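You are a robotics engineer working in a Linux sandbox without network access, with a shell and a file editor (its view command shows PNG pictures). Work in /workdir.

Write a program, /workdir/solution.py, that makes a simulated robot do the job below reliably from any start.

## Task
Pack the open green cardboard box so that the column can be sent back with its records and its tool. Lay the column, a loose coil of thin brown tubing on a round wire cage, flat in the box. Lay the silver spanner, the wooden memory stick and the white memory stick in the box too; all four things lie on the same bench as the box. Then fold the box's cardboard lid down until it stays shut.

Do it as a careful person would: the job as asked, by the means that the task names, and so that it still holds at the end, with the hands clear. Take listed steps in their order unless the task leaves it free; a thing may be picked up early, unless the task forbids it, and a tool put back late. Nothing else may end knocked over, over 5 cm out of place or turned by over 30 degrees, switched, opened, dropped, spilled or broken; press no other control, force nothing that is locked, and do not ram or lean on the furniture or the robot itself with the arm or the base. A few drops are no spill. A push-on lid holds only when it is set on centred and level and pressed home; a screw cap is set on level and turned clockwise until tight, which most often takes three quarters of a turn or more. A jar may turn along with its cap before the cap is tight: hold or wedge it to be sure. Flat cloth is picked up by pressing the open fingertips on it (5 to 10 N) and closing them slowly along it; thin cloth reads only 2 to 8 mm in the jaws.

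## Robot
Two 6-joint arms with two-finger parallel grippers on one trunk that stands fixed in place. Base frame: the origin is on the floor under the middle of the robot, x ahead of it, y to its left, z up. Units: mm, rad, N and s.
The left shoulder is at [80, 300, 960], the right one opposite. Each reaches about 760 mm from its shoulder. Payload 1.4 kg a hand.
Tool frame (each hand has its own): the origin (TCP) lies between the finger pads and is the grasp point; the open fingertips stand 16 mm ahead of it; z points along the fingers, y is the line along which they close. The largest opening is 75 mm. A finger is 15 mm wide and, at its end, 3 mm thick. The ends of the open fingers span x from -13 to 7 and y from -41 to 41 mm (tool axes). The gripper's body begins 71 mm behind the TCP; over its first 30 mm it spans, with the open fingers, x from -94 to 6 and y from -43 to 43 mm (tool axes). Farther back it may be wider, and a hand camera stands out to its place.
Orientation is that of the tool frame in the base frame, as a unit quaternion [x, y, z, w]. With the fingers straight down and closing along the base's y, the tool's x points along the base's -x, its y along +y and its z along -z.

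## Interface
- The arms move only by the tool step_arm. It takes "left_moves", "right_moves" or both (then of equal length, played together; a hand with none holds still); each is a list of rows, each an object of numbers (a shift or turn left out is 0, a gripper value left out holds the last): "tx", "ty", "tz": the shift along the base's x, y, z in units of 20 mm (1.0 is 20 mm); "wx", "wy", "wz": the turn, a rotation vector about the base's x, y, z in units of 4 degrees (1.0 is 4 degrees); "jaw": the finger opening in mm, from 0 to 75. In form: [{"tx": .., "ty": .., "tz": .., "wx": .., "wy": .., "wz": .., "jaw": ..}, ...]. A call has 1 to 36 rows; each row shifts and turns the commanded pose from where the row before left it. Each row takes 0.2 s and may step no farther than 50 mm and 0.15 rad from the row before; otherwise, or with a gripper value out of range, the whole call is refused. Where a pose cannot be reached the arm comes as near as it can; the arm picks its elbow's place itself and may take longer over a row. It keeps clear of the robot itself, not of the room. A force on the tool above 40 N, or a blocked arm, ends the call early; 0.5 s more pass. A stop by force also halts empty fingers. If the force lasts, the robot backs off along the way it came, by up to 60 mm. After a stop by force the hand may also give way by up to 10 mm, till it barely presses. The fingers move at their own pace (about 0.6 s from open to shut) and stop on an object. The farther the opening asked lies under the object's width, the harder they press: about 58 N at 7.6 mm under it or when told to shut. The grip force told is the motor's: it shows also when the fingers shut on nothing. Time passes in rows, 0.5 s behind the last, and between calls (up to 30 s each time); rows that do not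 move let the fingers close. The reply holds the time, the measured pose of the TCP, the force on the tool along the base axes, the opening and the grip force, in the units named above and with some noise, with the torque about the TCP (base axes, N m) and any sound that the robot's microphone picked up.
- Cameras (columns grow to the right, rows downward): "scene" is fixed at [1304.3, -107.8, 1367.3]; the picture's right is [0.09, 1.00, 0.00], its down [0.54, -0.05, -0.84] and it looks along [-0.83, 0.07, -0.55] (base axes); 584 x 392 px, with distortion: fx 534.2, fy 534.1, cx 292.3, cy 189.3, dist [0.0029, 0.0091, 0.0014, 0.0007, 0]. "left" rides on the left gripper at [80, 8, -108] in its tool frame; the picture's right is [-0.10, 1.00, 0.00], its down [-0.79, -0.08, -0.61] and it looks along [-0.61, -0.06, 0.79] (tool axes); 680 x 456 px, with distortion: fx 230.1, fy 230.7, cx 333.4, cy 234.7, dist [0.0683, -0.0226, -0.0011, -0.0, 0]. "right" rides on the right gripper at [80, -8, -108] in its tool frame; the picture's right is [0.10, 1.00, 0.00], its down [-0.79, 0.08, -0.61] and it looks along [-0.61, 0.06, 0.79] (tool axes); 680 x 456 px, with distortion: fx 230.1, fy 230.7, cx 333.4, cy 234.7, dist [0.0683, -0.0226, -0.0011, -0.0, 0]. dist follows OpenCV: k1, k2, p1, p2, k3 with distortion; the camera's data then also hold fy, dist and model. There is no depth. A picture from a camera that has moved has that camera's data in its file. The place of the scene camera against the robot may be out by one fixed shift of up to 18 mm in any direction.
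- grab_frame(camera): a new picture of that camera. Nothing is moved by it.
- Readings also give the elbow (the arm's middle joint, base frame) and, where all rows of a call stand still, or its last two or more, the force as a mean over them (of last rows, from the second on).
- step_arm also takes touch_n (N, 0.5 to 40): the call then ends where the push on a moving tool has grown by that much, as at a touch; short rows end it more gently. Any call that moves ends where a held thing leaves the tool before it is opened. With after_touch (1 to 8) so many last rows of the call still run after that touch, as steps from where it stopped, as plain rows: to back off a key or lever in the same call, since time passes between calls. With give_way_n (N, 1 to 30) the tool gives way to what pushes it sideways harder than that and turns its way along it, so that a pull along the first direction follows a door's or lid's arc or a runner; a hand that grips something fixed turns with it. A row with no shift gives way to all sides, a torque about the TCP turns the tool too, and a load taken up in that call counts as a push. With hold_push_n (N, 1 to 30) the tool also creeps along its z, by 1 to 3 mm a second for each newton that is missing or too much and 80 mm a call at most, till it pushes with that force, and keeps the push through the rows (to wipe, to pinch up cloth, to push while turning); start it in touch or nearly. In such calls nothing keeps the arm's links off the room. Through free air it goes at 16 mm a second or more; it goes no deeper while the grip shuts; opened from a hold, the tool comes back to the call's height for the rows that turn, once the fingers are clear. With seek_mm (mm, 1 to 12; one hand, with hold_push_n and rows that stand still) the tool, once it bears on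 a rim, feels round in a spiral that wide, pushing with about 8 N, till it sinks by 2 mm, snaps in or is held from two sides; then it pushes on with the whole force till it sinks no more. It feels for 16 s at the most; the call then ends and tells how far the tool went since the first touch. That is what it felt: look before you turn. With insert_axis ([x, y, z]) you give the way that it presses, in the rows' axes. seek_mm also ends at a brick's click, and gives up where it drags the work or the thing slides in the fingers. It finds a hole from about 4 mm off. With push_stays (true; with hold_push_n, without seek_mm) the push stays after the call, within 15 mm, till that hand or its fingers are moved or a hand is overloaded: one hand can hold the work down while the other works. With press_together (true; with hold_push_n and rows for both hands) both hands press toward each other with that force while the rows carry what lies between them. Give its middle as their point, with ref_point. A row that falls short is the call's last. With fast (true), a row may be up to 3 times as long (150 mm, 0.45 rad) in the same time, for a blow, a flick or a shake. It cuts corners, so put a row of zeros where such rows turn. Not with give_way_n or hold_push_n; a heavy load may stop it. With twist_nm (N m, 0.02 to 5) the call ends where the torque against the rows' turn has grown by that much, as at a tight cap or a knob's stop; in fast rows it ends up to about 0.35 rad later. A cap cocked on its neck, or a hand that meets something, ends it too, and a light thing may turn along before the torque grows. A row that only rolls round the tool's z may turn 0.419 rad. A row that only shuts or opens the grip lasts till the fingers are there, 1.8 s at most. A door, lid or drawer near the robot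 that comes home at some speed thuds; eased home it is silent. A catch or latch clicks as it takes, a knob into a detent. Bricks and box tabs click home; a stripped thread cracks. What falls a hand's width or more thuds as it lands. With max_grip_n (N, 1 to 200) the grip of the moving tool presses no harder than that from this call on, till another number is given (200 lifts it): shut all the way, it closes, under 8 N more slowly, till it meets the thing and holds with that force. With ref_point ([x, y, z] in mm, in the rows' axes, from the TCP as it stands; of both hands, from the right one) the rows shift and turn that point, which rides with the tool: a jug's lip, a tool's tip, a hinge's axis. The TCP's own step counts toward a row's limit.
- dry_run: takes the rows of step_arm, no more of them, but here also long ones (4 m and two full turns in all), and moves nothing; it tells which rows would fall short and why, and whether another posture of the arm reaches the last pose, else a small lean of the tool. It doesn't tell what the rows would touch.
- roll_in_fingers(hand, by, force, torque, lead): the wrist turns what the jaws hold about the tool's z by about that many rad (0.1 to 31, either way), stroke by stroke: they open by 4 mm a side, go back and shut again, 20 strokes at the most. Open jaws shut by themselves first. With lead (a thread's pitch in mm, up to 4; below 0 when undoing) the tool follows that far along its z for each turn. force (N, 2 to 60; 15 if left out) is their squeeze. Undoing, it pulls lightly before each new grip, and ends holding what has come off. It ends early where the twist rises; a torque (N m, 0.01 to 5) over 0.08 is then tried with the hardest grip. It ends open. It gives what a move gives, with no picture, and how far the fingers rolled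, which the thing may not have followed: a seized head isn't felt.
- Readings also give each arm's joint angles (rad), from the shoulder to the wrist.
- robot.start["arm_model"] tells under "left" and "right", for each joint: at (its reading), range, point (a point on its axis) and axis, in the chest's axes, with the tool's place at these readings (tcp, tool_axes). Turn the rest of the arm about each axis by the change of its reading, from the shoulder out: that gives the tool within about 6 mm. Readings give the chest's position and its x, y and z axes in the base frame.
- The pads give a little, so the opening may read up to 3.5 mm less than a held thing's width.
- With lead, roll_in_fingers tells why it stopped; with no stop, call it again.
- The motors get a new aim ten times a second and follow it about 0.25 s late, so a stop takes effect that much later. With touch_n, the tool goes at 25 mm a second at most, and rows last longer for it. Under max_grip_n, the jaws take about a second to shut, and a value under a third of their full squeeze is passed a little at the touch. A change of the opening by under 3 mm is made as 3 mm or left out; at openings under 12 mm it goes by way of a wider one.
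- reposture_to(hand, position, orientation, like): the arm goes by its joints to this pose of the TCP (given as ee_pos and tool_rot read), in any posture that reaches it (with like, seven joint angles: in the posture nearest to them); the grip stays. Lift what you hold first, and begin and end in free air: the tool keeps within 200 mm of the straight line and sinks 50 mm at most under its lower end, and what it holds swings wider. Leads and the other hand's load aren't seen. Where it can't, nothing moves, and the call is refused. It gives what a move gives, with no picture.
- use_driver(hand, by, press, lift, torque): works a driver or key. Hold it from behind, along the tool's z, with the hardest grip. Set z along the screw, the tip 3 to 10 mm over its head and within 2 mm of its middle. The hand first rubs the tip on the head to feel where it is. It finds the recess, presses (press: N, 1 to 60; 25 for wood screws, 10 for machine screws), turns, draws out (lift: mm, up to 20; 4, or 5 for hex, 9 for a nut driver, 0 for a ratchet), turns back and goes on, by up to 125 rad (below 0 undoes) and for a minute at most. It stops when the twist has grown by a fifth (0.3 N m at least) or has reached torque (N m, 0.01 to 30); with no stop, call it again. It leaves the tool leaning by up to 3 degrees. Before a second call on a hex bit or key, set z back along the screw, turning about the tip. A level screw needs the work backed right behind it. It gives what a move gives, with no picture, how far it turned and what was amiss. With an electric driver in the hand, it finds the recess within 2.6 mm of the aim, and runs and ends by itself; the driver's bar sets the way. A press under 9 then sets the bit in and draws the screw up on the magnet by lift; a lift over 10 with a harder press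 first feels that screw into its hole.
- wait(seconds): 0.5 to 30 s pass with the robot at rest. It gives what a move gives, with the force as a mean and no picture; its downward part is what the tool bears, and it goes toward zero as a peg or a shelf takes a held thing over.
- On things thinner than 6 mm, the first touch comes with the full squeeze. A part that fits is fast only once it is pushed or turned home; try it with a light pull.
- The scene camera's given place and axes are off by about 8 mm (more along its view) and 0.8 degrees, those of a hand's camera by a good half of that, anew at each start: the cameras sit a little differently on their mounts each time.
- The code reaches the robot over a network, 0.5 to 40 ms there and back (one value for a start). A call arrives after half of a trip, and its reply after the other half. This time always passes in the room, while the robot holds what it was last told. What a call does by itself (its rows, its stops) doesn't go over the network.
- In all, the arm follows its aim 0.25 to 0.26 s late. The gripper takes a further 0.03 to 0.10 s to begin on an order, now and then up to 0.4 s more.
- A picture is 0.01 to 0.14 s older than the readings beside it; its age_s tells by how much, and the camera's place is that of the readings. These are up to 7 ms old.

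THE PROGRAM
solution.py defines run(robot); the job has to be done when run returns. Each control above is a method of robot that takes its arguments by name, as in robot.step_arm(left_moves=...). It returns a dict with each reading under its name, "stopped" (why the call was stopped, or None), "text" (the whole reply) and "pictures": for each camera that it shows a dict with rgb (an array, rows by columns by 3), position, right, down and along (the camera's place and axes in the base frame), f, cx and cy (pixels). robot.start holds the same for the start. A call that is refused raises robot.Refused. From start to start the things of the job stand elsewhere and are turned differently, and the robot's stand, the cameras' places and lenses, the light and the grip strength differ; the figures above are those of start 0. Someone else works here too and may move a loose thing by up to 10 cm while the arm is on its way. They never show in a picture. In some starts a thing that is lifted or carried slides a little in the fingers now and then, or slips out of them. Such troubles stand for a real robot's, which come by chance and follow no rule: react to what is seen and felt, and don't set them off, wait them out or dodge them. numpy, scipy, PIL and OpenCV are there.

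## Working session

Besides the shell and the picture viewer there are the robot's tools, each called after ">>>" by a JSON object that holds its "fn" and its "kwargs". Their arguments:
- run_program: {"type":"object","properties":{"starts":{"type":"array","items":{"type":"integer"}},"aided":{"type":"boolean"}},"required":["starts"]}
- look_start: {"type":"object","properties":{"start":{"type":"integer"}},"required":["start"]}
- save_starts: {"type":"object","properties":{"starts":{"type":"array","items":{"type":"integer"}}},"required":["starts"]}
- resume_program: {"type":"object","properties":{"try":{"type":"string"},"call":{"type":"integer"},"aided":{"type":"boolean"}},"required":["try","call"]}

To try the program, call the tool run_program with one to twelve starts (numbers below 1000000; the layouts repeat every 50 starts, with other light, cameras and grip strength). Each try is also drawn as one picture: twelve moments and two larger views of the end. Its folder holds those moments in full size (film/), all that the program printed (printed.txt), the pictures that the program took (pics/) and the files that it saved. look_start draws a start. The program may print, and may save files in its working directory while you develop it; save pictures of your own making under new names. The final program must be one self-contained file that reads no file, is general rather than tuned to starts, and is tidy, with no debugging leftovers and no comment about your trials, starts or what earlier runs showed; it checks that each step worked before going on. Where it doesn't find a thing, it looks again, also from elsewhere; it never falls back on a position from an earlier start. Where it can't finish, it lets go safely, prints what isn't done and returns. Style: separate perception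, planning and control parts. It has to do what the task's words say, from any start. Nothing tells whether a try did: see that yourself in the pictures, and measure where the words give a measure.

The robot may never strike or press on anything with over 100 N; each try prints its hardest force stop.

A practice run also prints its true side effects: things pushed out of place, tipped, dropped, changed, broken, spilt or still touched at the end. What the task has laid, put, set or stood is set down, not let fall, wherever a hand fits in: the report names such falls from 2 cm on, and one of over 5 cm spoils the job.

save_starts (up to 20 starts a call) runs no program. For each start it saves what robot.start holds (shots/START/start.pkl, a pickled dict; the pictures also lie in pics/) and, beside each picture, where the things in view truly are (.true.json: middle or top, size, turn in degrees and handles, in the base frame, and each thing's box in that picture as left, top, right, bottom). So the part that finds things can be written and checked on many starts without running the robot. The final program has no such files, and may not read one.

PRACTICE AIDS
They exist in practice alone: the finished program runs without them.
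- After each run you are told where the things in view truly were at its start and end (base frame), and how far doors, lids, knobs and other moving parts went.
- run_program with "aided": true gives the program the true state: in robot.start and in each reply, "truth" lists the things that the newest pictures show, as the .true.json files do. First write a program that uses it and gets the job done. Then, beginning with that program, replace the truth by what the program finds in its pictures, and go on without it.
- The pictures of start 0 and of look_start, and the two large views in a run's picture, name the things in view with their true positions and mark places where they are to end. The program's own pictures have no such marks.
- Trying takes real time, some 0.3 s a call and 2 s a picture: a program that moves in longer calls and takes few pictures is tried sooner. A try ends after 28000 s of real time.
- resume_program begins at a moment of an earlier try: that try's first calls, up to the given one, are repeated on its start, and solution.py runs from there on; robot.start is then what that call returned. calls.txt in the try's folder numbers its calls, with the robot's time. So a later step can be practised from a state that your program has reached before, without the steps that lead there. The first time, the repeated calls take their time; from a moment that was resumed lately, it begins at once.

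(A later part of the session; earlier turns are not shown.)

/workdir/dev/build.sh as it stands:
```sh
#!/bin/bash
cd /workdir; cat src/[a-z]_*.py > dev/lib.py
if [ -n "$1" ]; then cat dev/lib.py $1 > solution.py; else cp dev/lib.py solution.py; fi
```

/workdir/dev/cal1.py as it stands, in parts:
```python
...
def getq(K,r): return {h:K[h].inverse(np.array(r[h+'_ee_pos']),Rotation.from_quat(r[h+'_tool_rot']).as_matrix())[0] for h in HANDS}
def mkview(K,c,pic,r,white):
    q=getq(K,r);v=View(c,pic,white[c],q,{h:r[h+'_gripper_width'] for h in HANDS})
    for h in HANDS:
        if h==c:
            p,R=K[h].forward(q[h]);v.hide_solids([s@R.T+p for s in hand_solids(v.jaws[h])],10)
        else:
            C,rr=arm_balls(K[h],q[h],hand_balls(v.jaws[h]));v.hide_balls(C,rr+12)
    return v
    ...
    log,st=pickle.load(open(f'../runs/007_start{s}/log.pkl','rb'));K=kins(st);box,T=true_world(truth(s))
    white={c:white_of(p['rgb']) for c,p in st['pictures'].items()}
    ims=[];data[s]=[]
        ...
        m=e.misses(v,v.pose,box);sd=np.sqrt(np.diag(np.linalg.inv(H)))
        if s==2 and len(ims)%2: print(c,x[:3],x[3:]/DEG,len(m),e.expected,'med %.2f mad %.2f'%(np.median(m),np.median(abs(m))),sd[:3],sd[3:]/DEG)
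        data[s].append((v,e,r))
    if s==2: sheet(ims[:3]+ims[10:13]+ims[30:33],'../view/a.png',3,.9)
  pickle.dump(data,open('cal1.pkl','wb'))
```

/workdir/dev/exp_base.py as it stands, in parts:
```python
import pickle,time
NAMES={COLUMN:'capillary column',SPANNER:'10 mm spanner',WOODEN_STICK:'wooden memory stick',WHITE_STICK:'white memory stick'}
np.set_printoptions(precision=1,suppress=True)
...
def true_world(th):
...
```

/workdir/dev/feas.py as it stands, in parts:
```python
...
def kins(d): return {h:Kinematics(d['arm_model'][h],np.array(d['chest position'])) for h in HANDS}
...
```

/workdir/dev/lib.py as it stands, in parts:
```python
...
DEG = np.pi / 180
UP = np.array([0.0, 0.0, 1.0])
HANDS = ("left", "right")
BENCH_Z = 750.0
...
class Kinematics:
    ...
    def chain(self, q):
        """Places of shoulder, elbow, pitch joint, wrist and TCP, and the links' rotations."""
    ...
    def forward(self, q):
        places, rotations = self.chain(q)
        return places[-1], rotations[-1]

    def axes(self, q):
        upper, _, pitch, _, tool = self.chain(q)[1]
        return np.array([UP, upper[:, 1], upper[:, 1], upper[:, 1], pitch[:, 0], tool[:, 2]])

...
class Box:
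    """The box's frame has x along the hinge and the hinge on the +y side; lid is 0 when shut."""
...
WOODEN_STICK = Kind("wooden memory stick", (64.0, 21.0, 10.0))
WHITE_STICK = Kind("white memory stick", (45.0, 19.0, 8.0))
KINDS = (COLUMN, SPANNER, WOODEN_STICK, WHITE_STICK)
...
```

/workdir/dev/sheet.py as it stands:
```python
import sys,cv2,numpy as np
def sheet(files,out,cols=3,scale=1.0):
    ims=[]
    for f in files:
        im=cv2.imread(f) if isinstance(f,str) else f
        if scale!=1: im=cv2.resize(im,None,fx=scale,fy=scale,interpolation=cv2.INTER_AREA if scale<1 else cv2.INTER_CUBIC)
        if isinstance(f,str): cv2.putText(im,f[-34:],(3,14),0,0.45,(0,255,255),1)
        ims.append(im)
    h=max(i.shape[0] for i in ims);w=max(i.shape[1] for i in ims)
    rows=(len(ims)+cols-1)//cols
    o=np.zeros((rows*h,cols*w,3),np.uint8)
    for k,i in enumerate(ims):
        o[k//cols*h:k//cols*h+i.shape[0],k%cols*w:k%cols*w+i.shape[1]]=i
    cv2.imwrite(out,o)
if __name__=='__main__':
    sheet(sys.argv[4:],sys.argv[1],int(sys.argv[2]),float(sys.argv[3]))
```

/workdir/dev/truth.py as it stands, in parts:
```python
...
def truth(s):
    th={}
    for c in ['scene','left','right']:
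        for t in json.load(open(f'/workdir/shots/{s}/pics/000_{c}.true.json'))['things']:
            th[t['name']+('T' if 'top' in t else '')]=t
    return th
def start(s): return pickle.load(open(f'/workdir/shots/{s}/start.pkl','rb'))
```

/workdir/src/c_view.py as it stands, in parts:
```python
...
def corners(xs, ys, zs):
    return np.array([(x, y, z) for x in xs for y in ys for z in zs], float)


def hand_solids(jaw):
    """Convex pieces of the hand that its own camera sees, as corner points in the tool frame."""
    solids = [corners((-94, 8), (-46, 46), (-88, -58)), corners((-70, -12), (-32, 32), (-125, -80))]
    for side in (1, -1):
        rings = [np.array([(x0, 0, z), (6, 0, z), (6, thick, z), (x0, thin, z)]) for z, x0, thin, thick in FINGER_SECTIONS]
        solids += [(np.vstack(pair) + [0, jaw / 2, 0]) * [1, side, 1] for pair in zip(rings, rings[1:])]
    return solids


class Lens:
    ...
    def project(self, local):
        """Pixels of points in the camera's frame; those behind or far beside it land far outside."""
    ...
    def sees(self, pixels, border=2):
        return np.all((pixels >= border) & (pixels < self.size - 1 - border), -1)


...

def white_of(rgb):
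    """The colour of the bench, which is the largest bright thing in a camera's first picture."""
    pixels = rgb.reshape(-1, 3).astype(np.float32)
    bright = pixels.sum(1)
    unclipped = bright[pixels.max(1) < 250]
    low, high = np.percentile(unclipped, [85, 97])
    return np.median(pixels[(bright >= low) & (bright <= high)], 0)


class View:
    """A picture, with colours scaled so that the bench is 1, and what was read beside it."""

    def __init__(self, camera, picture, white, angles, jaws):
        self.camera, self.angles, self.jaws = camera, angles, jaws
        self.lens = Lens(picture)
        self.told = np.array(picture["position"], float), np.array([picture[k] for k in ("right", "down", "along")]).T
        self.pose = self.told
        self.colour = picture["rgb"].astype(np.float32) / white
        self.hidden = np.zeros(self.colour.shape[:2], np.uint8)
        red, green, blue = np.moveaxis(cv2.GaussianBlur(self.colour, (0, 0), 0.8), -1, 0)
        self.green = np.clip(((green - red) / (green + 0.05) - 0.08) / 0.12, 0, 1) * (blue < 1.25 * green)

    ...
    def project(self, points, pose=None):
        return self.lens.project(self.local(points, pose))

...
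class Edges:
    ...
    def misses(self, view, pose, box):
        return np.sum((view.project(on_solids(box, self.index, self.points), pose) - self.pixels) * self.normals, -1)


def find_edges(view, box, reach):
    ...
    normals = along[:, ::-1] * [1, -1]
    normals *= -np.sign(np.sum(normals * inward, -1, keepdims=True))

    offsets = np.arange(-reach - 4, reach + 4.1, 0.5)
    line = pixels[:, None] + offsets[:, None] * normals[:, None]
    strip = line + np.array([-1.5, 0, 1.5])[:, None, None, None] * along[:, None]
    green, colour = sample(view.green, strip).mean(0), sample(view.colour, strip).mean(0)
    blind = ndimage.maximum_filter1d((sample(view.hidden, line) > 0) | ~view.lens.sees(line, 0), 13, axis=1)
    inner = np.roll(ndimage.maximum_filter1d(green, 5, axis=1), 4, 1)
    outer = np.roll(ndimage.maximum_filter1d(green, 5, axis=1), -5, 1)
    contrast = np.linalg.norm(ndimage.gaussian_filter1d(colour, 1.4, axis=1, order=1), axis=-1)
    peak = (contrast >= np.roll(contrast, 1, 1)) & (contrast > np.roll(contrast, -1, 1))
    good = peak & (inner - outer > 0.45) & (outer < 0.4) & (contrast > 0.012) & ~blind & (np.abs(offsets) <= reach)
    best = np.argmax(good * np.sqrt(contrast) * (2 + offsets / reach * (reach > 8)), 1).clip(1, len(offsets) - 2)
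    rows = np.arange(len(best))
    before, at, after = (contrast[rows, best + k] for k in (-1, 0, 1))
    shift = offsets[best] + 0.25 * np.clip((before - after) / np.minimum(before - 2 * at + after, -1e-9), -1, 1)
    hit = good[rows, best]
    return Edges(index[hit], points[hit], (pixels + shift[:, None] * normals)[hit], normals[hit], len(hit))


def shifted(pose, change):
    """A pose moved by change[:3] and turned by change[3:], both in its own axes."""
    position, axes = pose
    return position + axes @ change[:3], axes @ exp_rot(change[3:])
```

View /workdir/view/a.png

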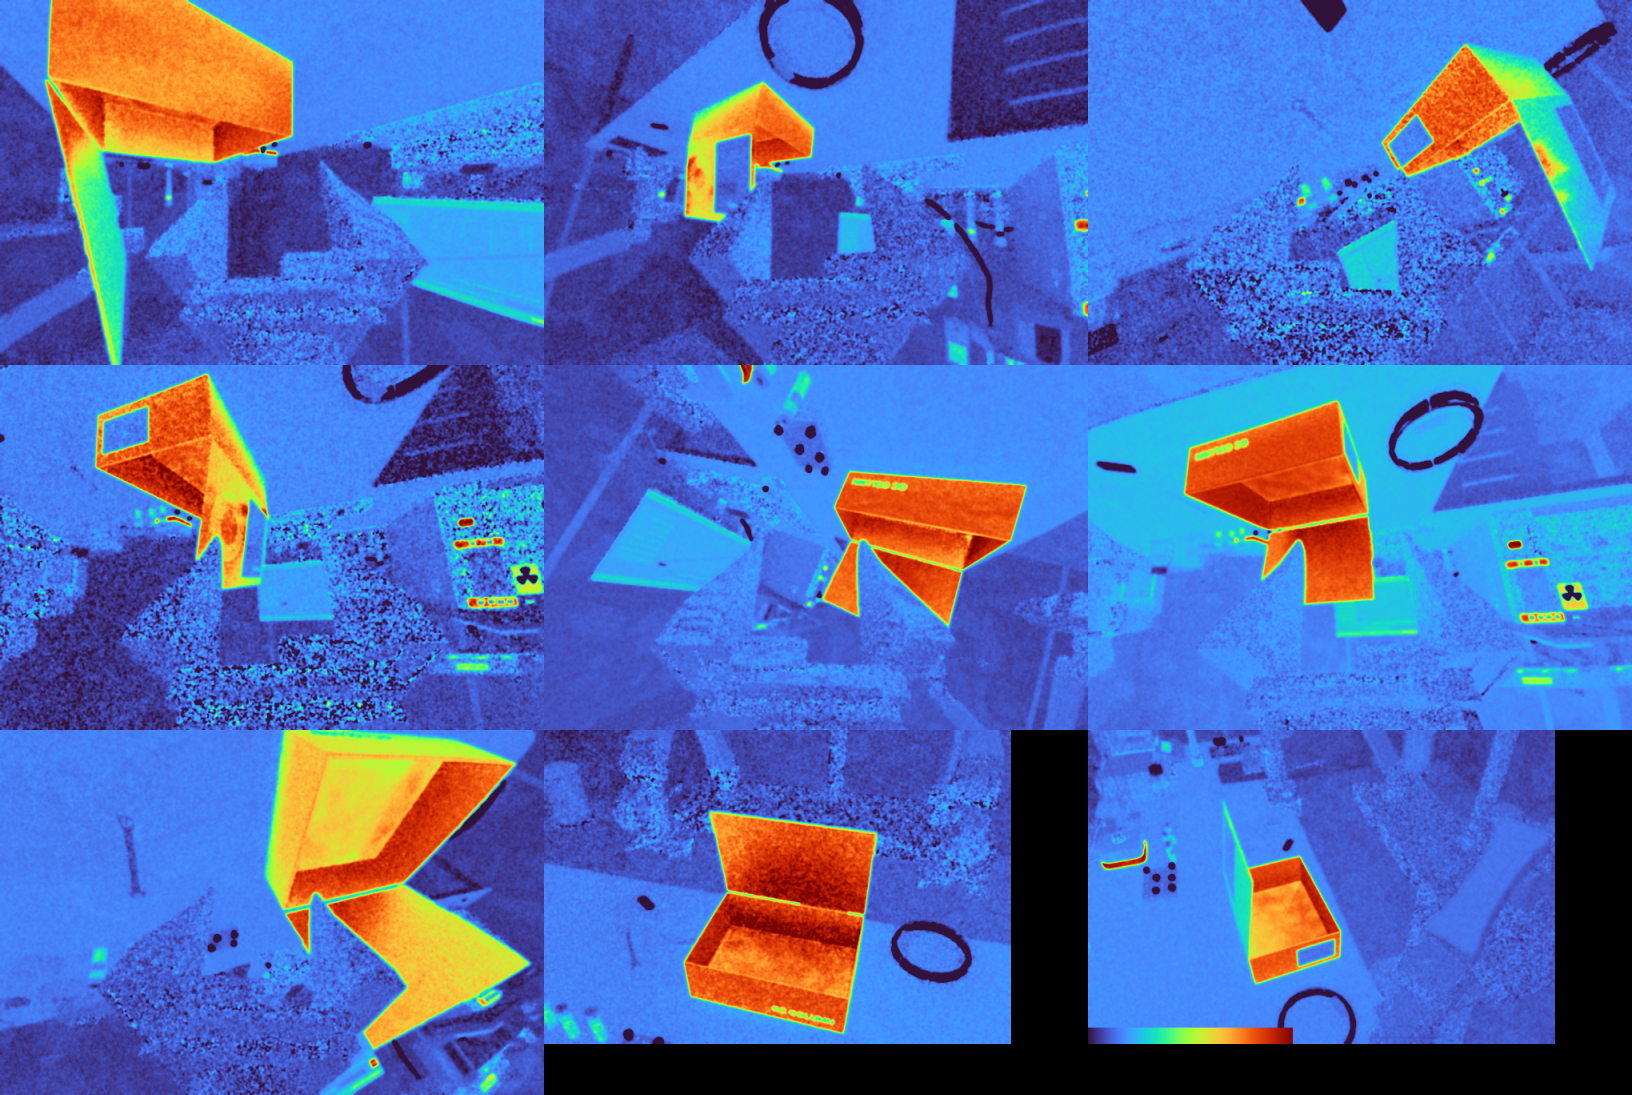

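```bash
cd /workdir/src; python3 - <<'E'
s=open('c_view.py').read()
a=s.index('def white_of');b=s.index('class View')
s=s[:a]+'''def bench_colour(picture):
    """The colour of the bench in front of the robot, or None if the picture shows too little of it."""
    grid = np.array([(x, y, BENCH_Z) for x in range(440, 740, 6) for y in range(-520, 440, 6)])
    lens = Lens(picture)
    pixels = lens.project((grid - picture["position"]) @ np.array([picture[k] for k in ("right", "down", "along")]).T)
    columns, rows = pixels[lens.sees(pixels)].astype(int).T
    colours = picture["rgb"][rows, columns].astype(np.float32)
    bright = colours.sum(1)
    if len(colours) < 300:
        return None
    light = (bright > 0.7 * np.percentile(picture["rgb"].sum(2), 97)) & (colours.max(1) < 252)
    if light.sum() < 200:
        return None
    level = np.median(bright[light])
    return np.median(colours[light] / bright[light, None], 0).astype(np.float32) * level


'''+s[b:]
s=s.replace("self.green = np.clip(((green - red) / (green + 0.05) - 0.08) / 0.12, 0, 1) * (blue < 1.25 * green)","self.green = np.minimum(green - 0.7 * red - 0.3 * blue, 1.25 * green - blue) / (green + 0.08)")
a=s.index("    inner = np.roll");b=s.index("    contrast =")
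s=s[:a]+'''    green = ndimage.uniform_filter1d(green, 3, axis=1)
    inner = np.roll(ndimage.maximum_filter1d(green, 5, axis=1), 4, 1)
    outer = np.roll(ndimage.uniform_filter1d(green, 5, axis=1), -6, 1)
'''+s[b:]
s=s.replace("(inner - outer > 0.45) & (outer < 0.4)","(inner - outer > 0.04) & (inner > 0.04) & (outer < 0.05)")
s=s.replace("np.argmax(good * np.sqrt(contrast) *","np.argmax(good * np.sqrt(contrast * np.abs(inner - outer)) *")
s=s.replace("solids = [corners((-94, 8), (-46, 46), (-88, -58)), corners((-70, -12), (-32, 32), (-125, -80))]","solids = [corners((-94, 4), (-44, 44), (-88, -62)), corners((-70, -15), (-30, 30), (-150, -80))]")
open('c_view.py','w').write(s)
E
cd ../dev; ./build.sh; python3 - <<'E'
s=open('cal1.py').read()
s=s.replace("q=getq(K,r);v=","w=bench_colour(pic)\n    if w is not None: white[c]=w\n    q=getq(K,r);v=").replace("white={c:white_of(p['rgb']) for c,p in st['pictures'].items()}","white={}").replace("if s==2 and len(ims)%2: print","if 0: print")
open('cal1.py','w').write(s)
E
python3 cal1.py; cat > cal2.py <<'E'
from cal1 import *
np.set_printoptions(precision=2,suppress=True,linewidth=200)
data=pickle.load(open('cal1.pkl','rb'))
def grav(k,q):
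    (sh,el,kn,wr,tcp),(u,f,p,l,t)=k.chain(q);ax=k.axes(q)
    masses=[((sh+el)/2,1.2,1),((el+kn)/2,1.0,2),((kn+wr)/2-40*p[:,0],.45,3),(wr,.4,4),(wr+t@[0,0,70],.65,5)]
    pts=[k.base,sh,el,kn,wr,wr]
    return np.array([sum(m*9.81e-3*np.cross(c-pts[j],-UP)@ax[j] for c,m,n in masses if n>=j) for j in range(6)])
for s in data:
  st=start(s);K=kins(st);box,T=true_world(truth(s))
  for h in HANDS:
    k=K[h];V=[(v,e) for v,e,r in data[s] if v.camera==h and len(e.index)>60 and np.median(abs(e.misses(v,v.pose,box)))<.3]
    p,R=k.forward(V[0][0].angles[h]);mount=(R.T@(V[0][0].told[0]-p),R.T@V[0][0].told[1])
    G=[grav(k,v.angles[h]) for v,e in V]
    def cam(x,i):
        p,R=k.forward(V[i][0].angles[h]+x[:6]*DEG+x[12:18]*DEG*G[i]);m=shifted(mount,np.r_[x[6:9],x[9:12]*DEG]);return p+R@m[0],R@m[1]
    for sig_g in (1e-4,1):
        sig=np.r_[[3]*6,[4]*3,[.5]*3,[sig_g]*6,1,1,.4]
        def f(z):
            x=z*sig;b=Box(box.x+x[18],box.y+x[19],box.yaw+x[20]*DEG,box.lid)
            return np.concatenate([e.misses(v,cam(x,i),b)[::3] for i,(v,e) in enumerate(V)]+[z])
        r=least_squares(f,np.zeros(21),loss='soft_l1');x=r.x*sig
        print(s,h,len(V),'mad %.2f'%np.median(abs(r.fun)),'off',x[:6],'mount',x[6:12],'g',x[12:18] if sig_g==1 else '')
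E
python3 cal2.py
```

```text
2 left 21 mad 0.55 off [-0.09  0.2  -0.9  -2.25 -0.41  0.3 ] mount [-2.51  1.15 -8.05 -0.41 -0.62 -0.22] g 
2 left 21 mad 0.50 off [-0.13  0.14 -0.7  -2.46 -0.48  0.24] mount [-2.84  2.14 -8.57 -0.23 -0.56 -0.19] g [ 0.    0.01 -0.01 -0.04 -0.81 -0.  ]
2 right 21 mad 0.57 off [ 0.04  0.32 -0.04  3.99  0.89 -0.47] mount [ 5.18  1.24  0.16 -0.44  0.01 -0.15] g 
2 right 21 mad 0.55 off [ 0.05  0.39  0.47  3.82  0.97 -0.44] mount [ 5.36  1.8  -0.08 -0.39  0.04 -0.13] g [ 0.   -0.   -0.1   0.12 -0.4  -0.  ]
12 left 21 mad 0.55 off [-0.27  0.14  0.11  1.   -0.84  1.88] mount [-1.91  0.64  5.61 -0.29 -0.19 -0.01] g 
12 left 21 mad 0.53 off [-0.3  -0.24 -0.    0.98 -0.78  1.85] mount [-2.12  1.02  5.16 -0.3  -0.14  0.03] g [-0.    0.03  0.08 -0.12  0.17  0.  ]
12 right 23 mad 0.55 off [-0.84  0.06 -0.05  0.86 -0.94  3.4 ] mount [-0.17 -4.33 -0.32 -0.45 -0.22 -0.07] g 
12 right 23 mad 0.52 off [-0.82 -0.57 -0.55  0.8  -0.93  3.33] mount [-0.58 -4.12 -0.06 -0.42 -0.2  -0.04] g [ 0.    0.04  0.17 -0.02  0.15  0.  ]
27 left 22 mad 0.50 off [-0.49  0.18  0.64  4.26 -1.66  0.78] mount [ 1.51 -2.07  4.26  0.34  0.17  0.1 ] g 
27 left 22 mad 0.46 off [-0.46  0.13  1.69  4.28 -1.64  0.83] mount [ 1.46 -2.44  4.66  0.33  0.16  0.09] g [ 0.    0.01 -0.22  0.28  0.24  0.  ]
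27 right 20 mad 0.47 off [-0.4   0.45 -0.22  4.61 -0.15 -1.1 ] mount [ 2.25  5.43  2.13 -0.59 -0.05 -0.17] g 
27 right 20 mad 0.46 off [-0.39  0.12  0.07  4.54 -0.16 -1.12] mount [ 2.53  5.23  2.14 -0.6  -0.06 -0.19] g [-0.    0.02 -0.02  0.13  0.07  0.  ]
```

View /workdir/view/a.png

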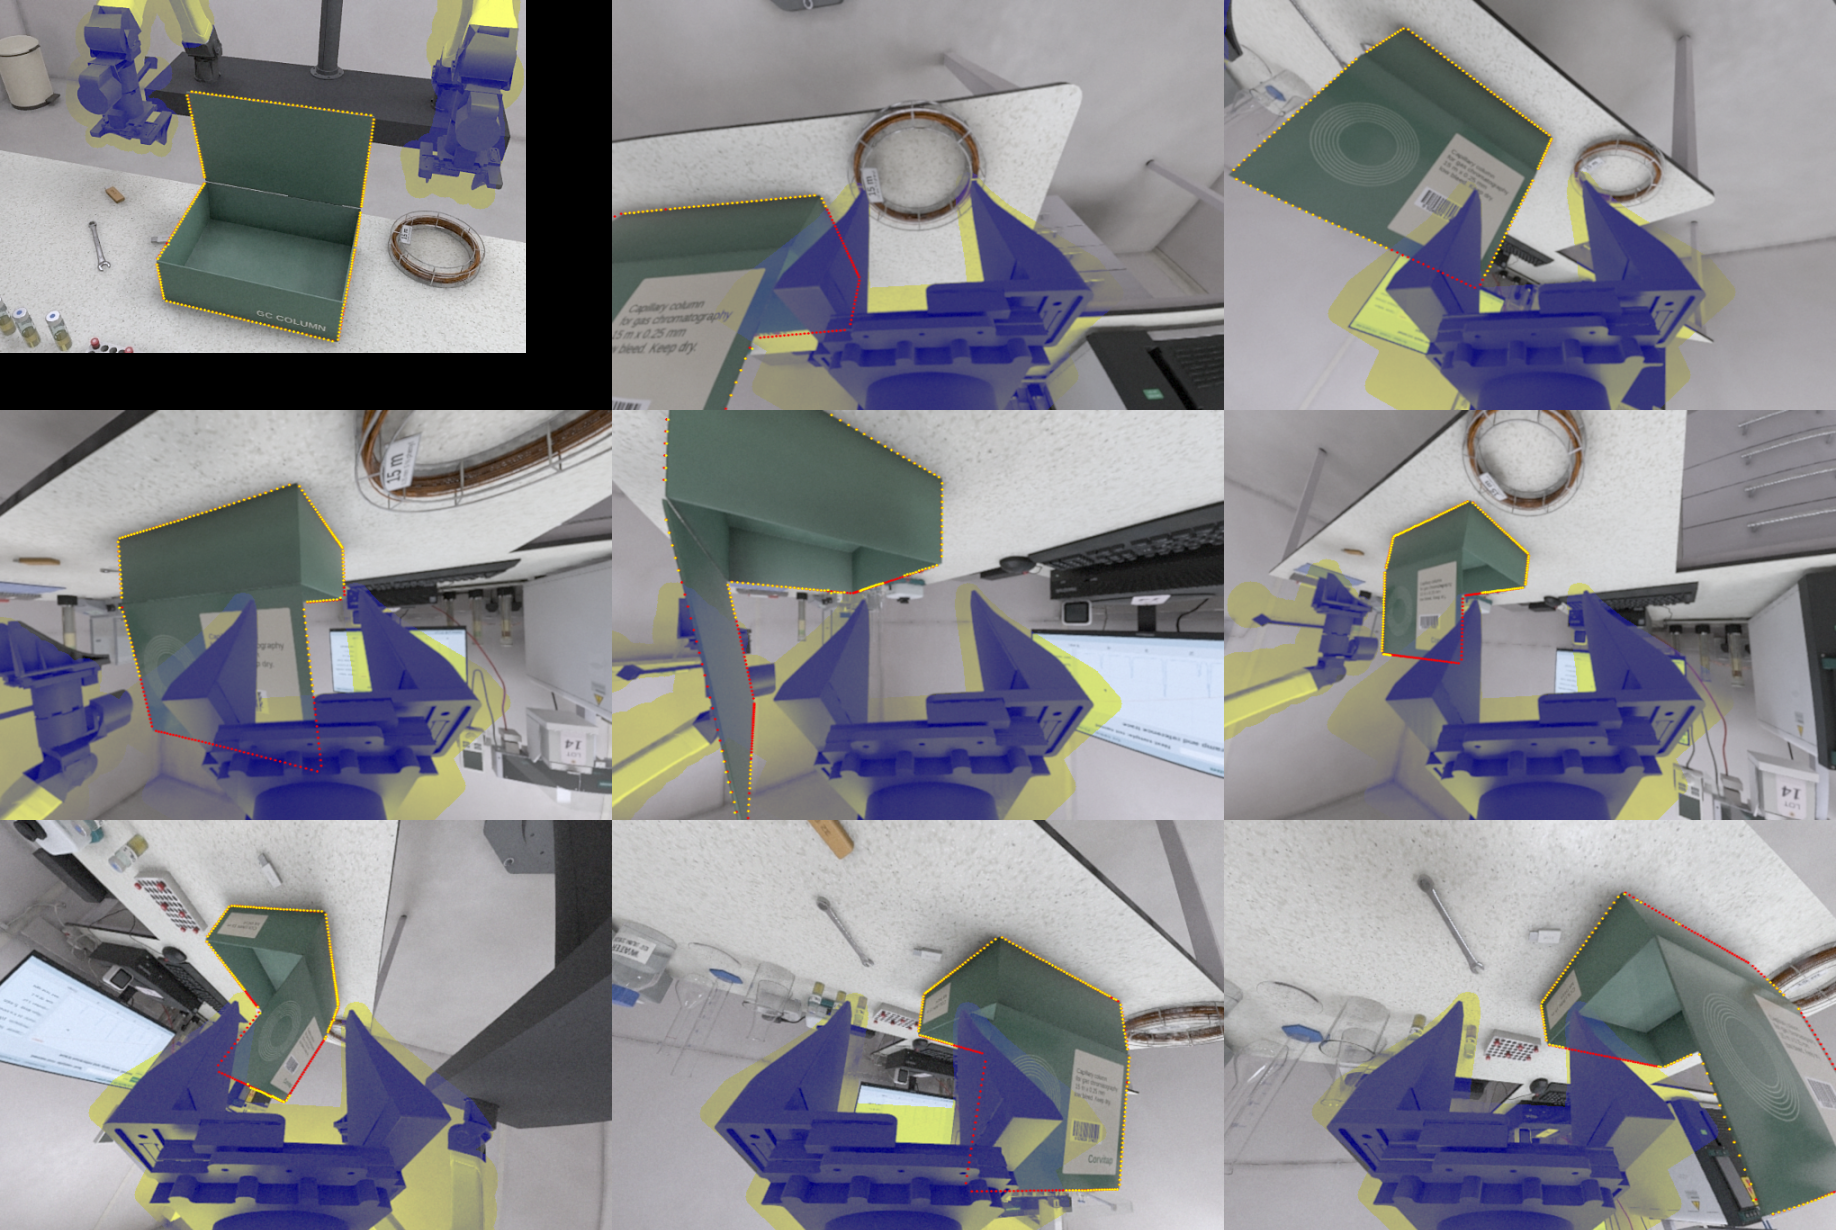

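```bash
cd /workdir/dev; cat > crop1.py <<'E'
from cal1 import *
ims=[];feat=[]
for cam,name,n,R in(('right','white memory stick',26,28),('scene','white memory stick',26,20),('right','10 mm spanner',13,42)):
  c=0
  for s in range(40):
    t=[t for t in json.load(open(f'../shots/{s}/pics/000_{cam}.true.json'))['things'] if t['name']==name]
    if not t or c>=n: continue
    c+=1
    b=t[0]['box'];pic=start(s)['pictures'][cam];w=bench_colour(pic)
    ctr=((b[0]+b[2])/2,(b[1]+b[3])/2)
    im=cv2.getRectSubPix(pic['rgb'],(2*R,2*R),ctr)
    col=cv2.GaussianBlur(im.astype(np.float32)/w,(0,0),1)
    im=cv2.resize(im[:,:,::-1],(140,140),interpolation=cv2.INTER_CUBIC);cv2.putText(im,str(s),(2,12),0,.45,(0,0,255))
    r,g,bl=np.moveaxis(col,-1,0);a=(bl-(.75*g+.25*r))/(g+.05)
    f=cv2.resize(cv2.applyColorMap(np.clip((a-np.median(a)+.05)/.2*255,0,255).astype(np.uint8),cv2.COLORMAP_TURBO),(140,140))
    ims.append(np.vstack([im,f]))
sheet(ims,'../view/a.png',13)
E
python3 crop1.py
```

```text
(no output)
```

View /workdir/view/a.png

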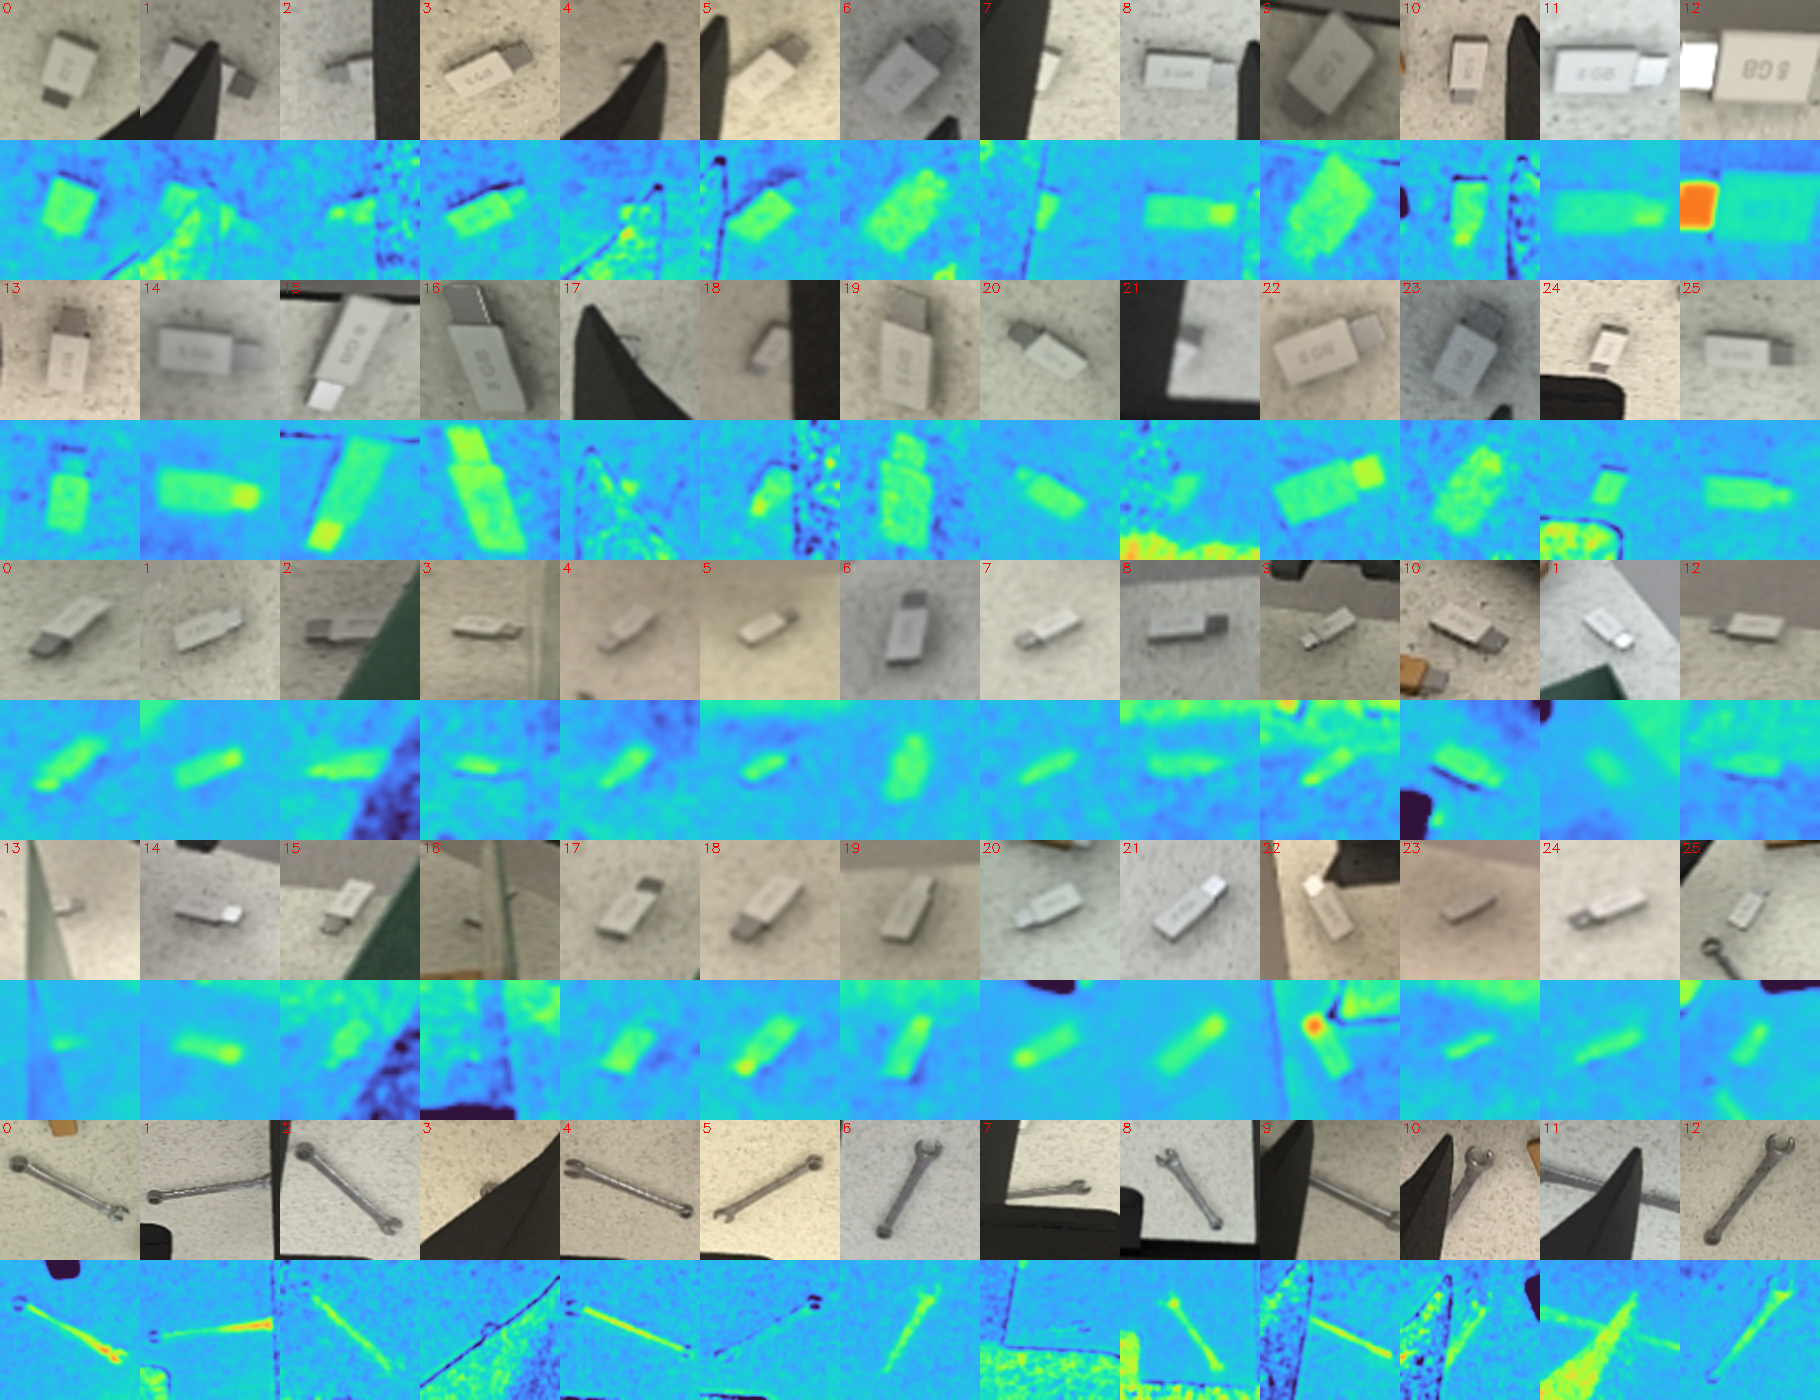

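```bash
cd /workdir; ls; ls src dev; wc -l src/*; cat src/a_head.py src/b_geom.py
```

```text
dev
pics
runs
shots
solution.py
src
start0
view
dev:
build.sh
cal1.pkl
cal1.py
cal2.py
camerr.py
col1.py
crop1.py
exp2.py
exp3.py
exp4.py
exp_base.py
feas.py
feas2.py
kin0.py
lib.py
ov1.py
ov2.py
sheet.py
truth.py

src:
a_head.py
b_geom.py
c_view.py
e_clear.py
f_path.py
   13 src/a_head.py
  176 src/b_geom.py
  195 src/c_view.py
  112 src/e_clear.py
  104 src/f_path.py
  600 total
"""Pack the column, the spanner and both memory sticks into the green box and shut its lid.

Parts: geometry (arms, box), perception, planning, control, and the job itself.
Lengths are in mm and angles in rad; poses are (position, rotation matrix) in the base frame.
"""
from dataclasses import dataclass, field, replace

import cv2
import numpy as np
from scipy import ndimage
from scipy.optimize import least_squares
from scipy.spatial.transform import Rotation

# ======================================================================================
# Geometry
# ======================================================================================

DEG = np.pi / 180
UP = np.array([0.0, 0.0, 1.0])
HANDS = ("left", "right")

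BENCH_Z = 750.0
BOX_HALF = np.array([150.0, 107.5])     # along the hinge, across it
BOX_HEIGHT, CARD, LID_LENGTH = 98.0, 3.0, 215.0
FLOOR_Z, RIM_Z = BENCH_Z + CARD, BENCH_Z + BOX_HEIGHT
CAGE_INNER, CAGE_OUTER, CAGE_HEIGHT = 64.0, 84.0, 34.0
FINGER_TIP = 16.0                       # how far the fingertips stand ahead of the TCP


def unit(v):
    return v / np.maximum(np.linalg.norm(v, axis=-1, keepdims=True), 1e-9)


def wrap(a):
    return (a + np.pi) % (2 * np.pi) - np.pi


def turn(axis, angle):
    """Rotation matrices about the x (0), y (1) or z (2) axis, for any array of angles."""
    c, s = np.cos(angle), np.sin(angle)
    i, j = (axis + 1) % 3, (axis + 2) % 3
    m = np.zeros(np.shape(angle) + (3, 3))
    m[..., axis, axis] = 1
    m[..., i, i], m[..., j, j], m[..., i, j], m[..., j, i] = c, c, -s, s
    return m


def exp_rot(vector):
    return Rotation.from_rotvec(vector).as_matrix()


def log_rot(matrix):
    return Rotation.from_matrix(matrix).as_rotvec()


def transposed(m):
    return np.swapaxes(m, -1, -2)


def rotate(m, v):
    return (m @ np.asarray(v, float)[..., None])[..., 0]


def tool_rotation(heading, pitch, roll=0.0):
    """Fingers down, then leant by pitch toward the heading and rolled about the heading."""
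    return turn(2, heading) @ turn(0, roll) @ turn(1, np.pi - pitch)


class Kinematics:
    """One arm. Its angles: azimuth, shoulder, elbow, wrist pitch, wrist lean, tool roll."""

    def __init__(self, model, chest):
        joints = [0, 1, 3, 4, 5, 6]
        point = np.array(model["point"])[joints] + chest
        axis = np.array(model["axis"])[joints]
        tcp, rot = np.array(model["tcp"]) + chest, np.array(model["tool_axes"]).T
        wrist = point[4] + axis[4] * (axis[4] @ (point[5] - point[4]))
        self.base = np.array([*point[0, :2], point[1, 2]])
        self.offset = np.linalg.norm(point[1] - self.base)
        self.upper = np.linalg.norm(point[2] - point[1])
        self.fore = np.linalg.norm(point[3] - point[2])
        self.drop = np.linalg.norm(wrist - point[3])
        self.hand = rot.T @ (tcp - wrist)
        now = self.inverse(tcp, rot)[0]
        sign = np.sign(np.sum(axis * self.axes(now), axis=1))
        travel = np.array(model["range"])[joints] - np.array(model["at"])[joints, None]
        self.low, self.high = np.sort(now[:, None] + sign[:, None] * travel, axis=1).T
        self.low[2] = 0.2               # the elbow is never stretched straight

    def chain(self, q):
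        """Places of shoulder, elbow, pitch joint, wrist and TCP, and the links' rotations."""
        plane = turn(2, q[..., 0])
        upper, fore, pitch = (plane @ turn(1, q[..., 1:k].sum(-1)) for k in (2, 3, 4))
        lean = pitch @ turn(0, q[..., 4])
        tool = lean @ turn(2, q[..., 5])
        shoulder = self.base + self.offset * plane[..., 0]
        elbow = shoulder + self.upper * upper[..., 2]
        knuckle = elbow + self.fore * fore[..., 2]
        wrist = knuckle + self.drop * pitch[..., 2]
        return (shoulder, elbow, knuckle, wrist, wrist + tool @ self.hand), (upper, fore, pitch, lean, tool)

    def forward(self, q):
        places, rotations = self.chain(q)
        return places[-1], rotations[-1]

    def axes(self, q):
        upper, _, pitch, _, tool = self.chain(q)[1]
        return np.array([UP, upper[:, 1], upper[:, 1], upper[:, 1], pitch[:, 0], tool[:, 2]])

    def inverse(self, p, rot):
        """Elbow-up angles for poses, and by how much each pose is too far away."""
        wrist = p - rot @ self.hand - self.base
        azimuth = np.arctan2(wrist[..., 1], wrist[..., 0])
        local = turn(2, -azimuth) @ rot
        pitch = np.arctan2(local[..., 0, 2], local[..., 2, 2]) % (2 * np.pi)
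        lean = -np.arcsin(np.clip(local[..., 1, 2], -1, 1))
        roll = np.arctan2(local[..., 1, 0], local[..., 1, 1])
        out = np.hypot(wrist[..., 0], wrist[..., 1]) - self.offset - self.drop * np.sin(pitch)
        up = wrist[..., 2] - self.drop * np.cos(pitch)
        span = np.hypot(out, up)
        elbow = np.arccos(np.clip((span ** 2 - self.upper ** 2 - self.fore ** 2) / (2 * self.upper * self.fore), -1, 1))
        shoulder = np.arctan2(out, up) - np.arctan2(self.fore * np.sin(elbow), self.upper + self.fore * np.cos(elbow))
        q = np.stack([azimuth, shoulder, elbow, pitch - shoulder - elbow, lean, roll], -1)
        return q, np.maximum(span - self.upper - self.fore, 0)

    def solve(self, p, rot):
        """Angles for poses, and their room: the least angle to a joint's limit (below 0: out of reach)."""
        q, beyond = self.inverse(p, rot)
        return q, self.room(q) - beyond / 100

    def room(self, q):
        return np.minimum(q - self.low, self.high - q).min(-1)


@dataclass
class Box:
    """The box's frame has x along the hinge and the hinge on the +y side; lid is 0 when shut."""
    x: float
    y: float
    yaw: float
    lid: float

    @property
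    def frame(self):
        return np.array([self.x, self.y, 0.0]), turn(2, self.yaw)

    def lid_frame(self, angle=None):
        """Origin on the hinge, x against the hinge, y out to the lid's free edge, z out of its top."""
        origin, rot = self.frame
        angle = self.lid if angle is None else angle
        return origin + rot @ [0, BOX_HALF[1], RIM_Z + 1], rot @ turn(2, np.pi) @ turn(0, angle)

    def local(self, points):
        origin, rot = self.frame
        return (points - origin) @ rot

    def world(self, points):
        origin, rot = self.frame
        return points @ rot.T + origin

    def holds(self, point):
        return bool(np.all(np.abs(self.local(point)[:2]) < BOX_HALF))


@dataclass(frozen=True)
class Kind:
    name: str
    size: tuple                         # length, width, height


COLUMN = Kind("column", (168.0, 168.0, CAGE_HEIGHT))
SPANNER = Kind("spanner", (141.0, 23.0, 7.0))
WOODEN_STICK = Kind("wooden memory stick", (64.0, 21.0, 10.0))
WHITE_STICK = Kind("white memory stick", (45.0, 19.0, 8.0))
KINDS = (COLUMN, SPANNER, WOODEN_STICK, WHITE_STICK)


@dataclass
class Thing:
    """A thing lying flat; x runs along it, for a stick toward its plug."""
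    kind: Kind
    centre: np.ndarray
    yaw: float = 0.0

    @property
    def frame(self):
        return self.centre, turn(2, self.yaw)
```

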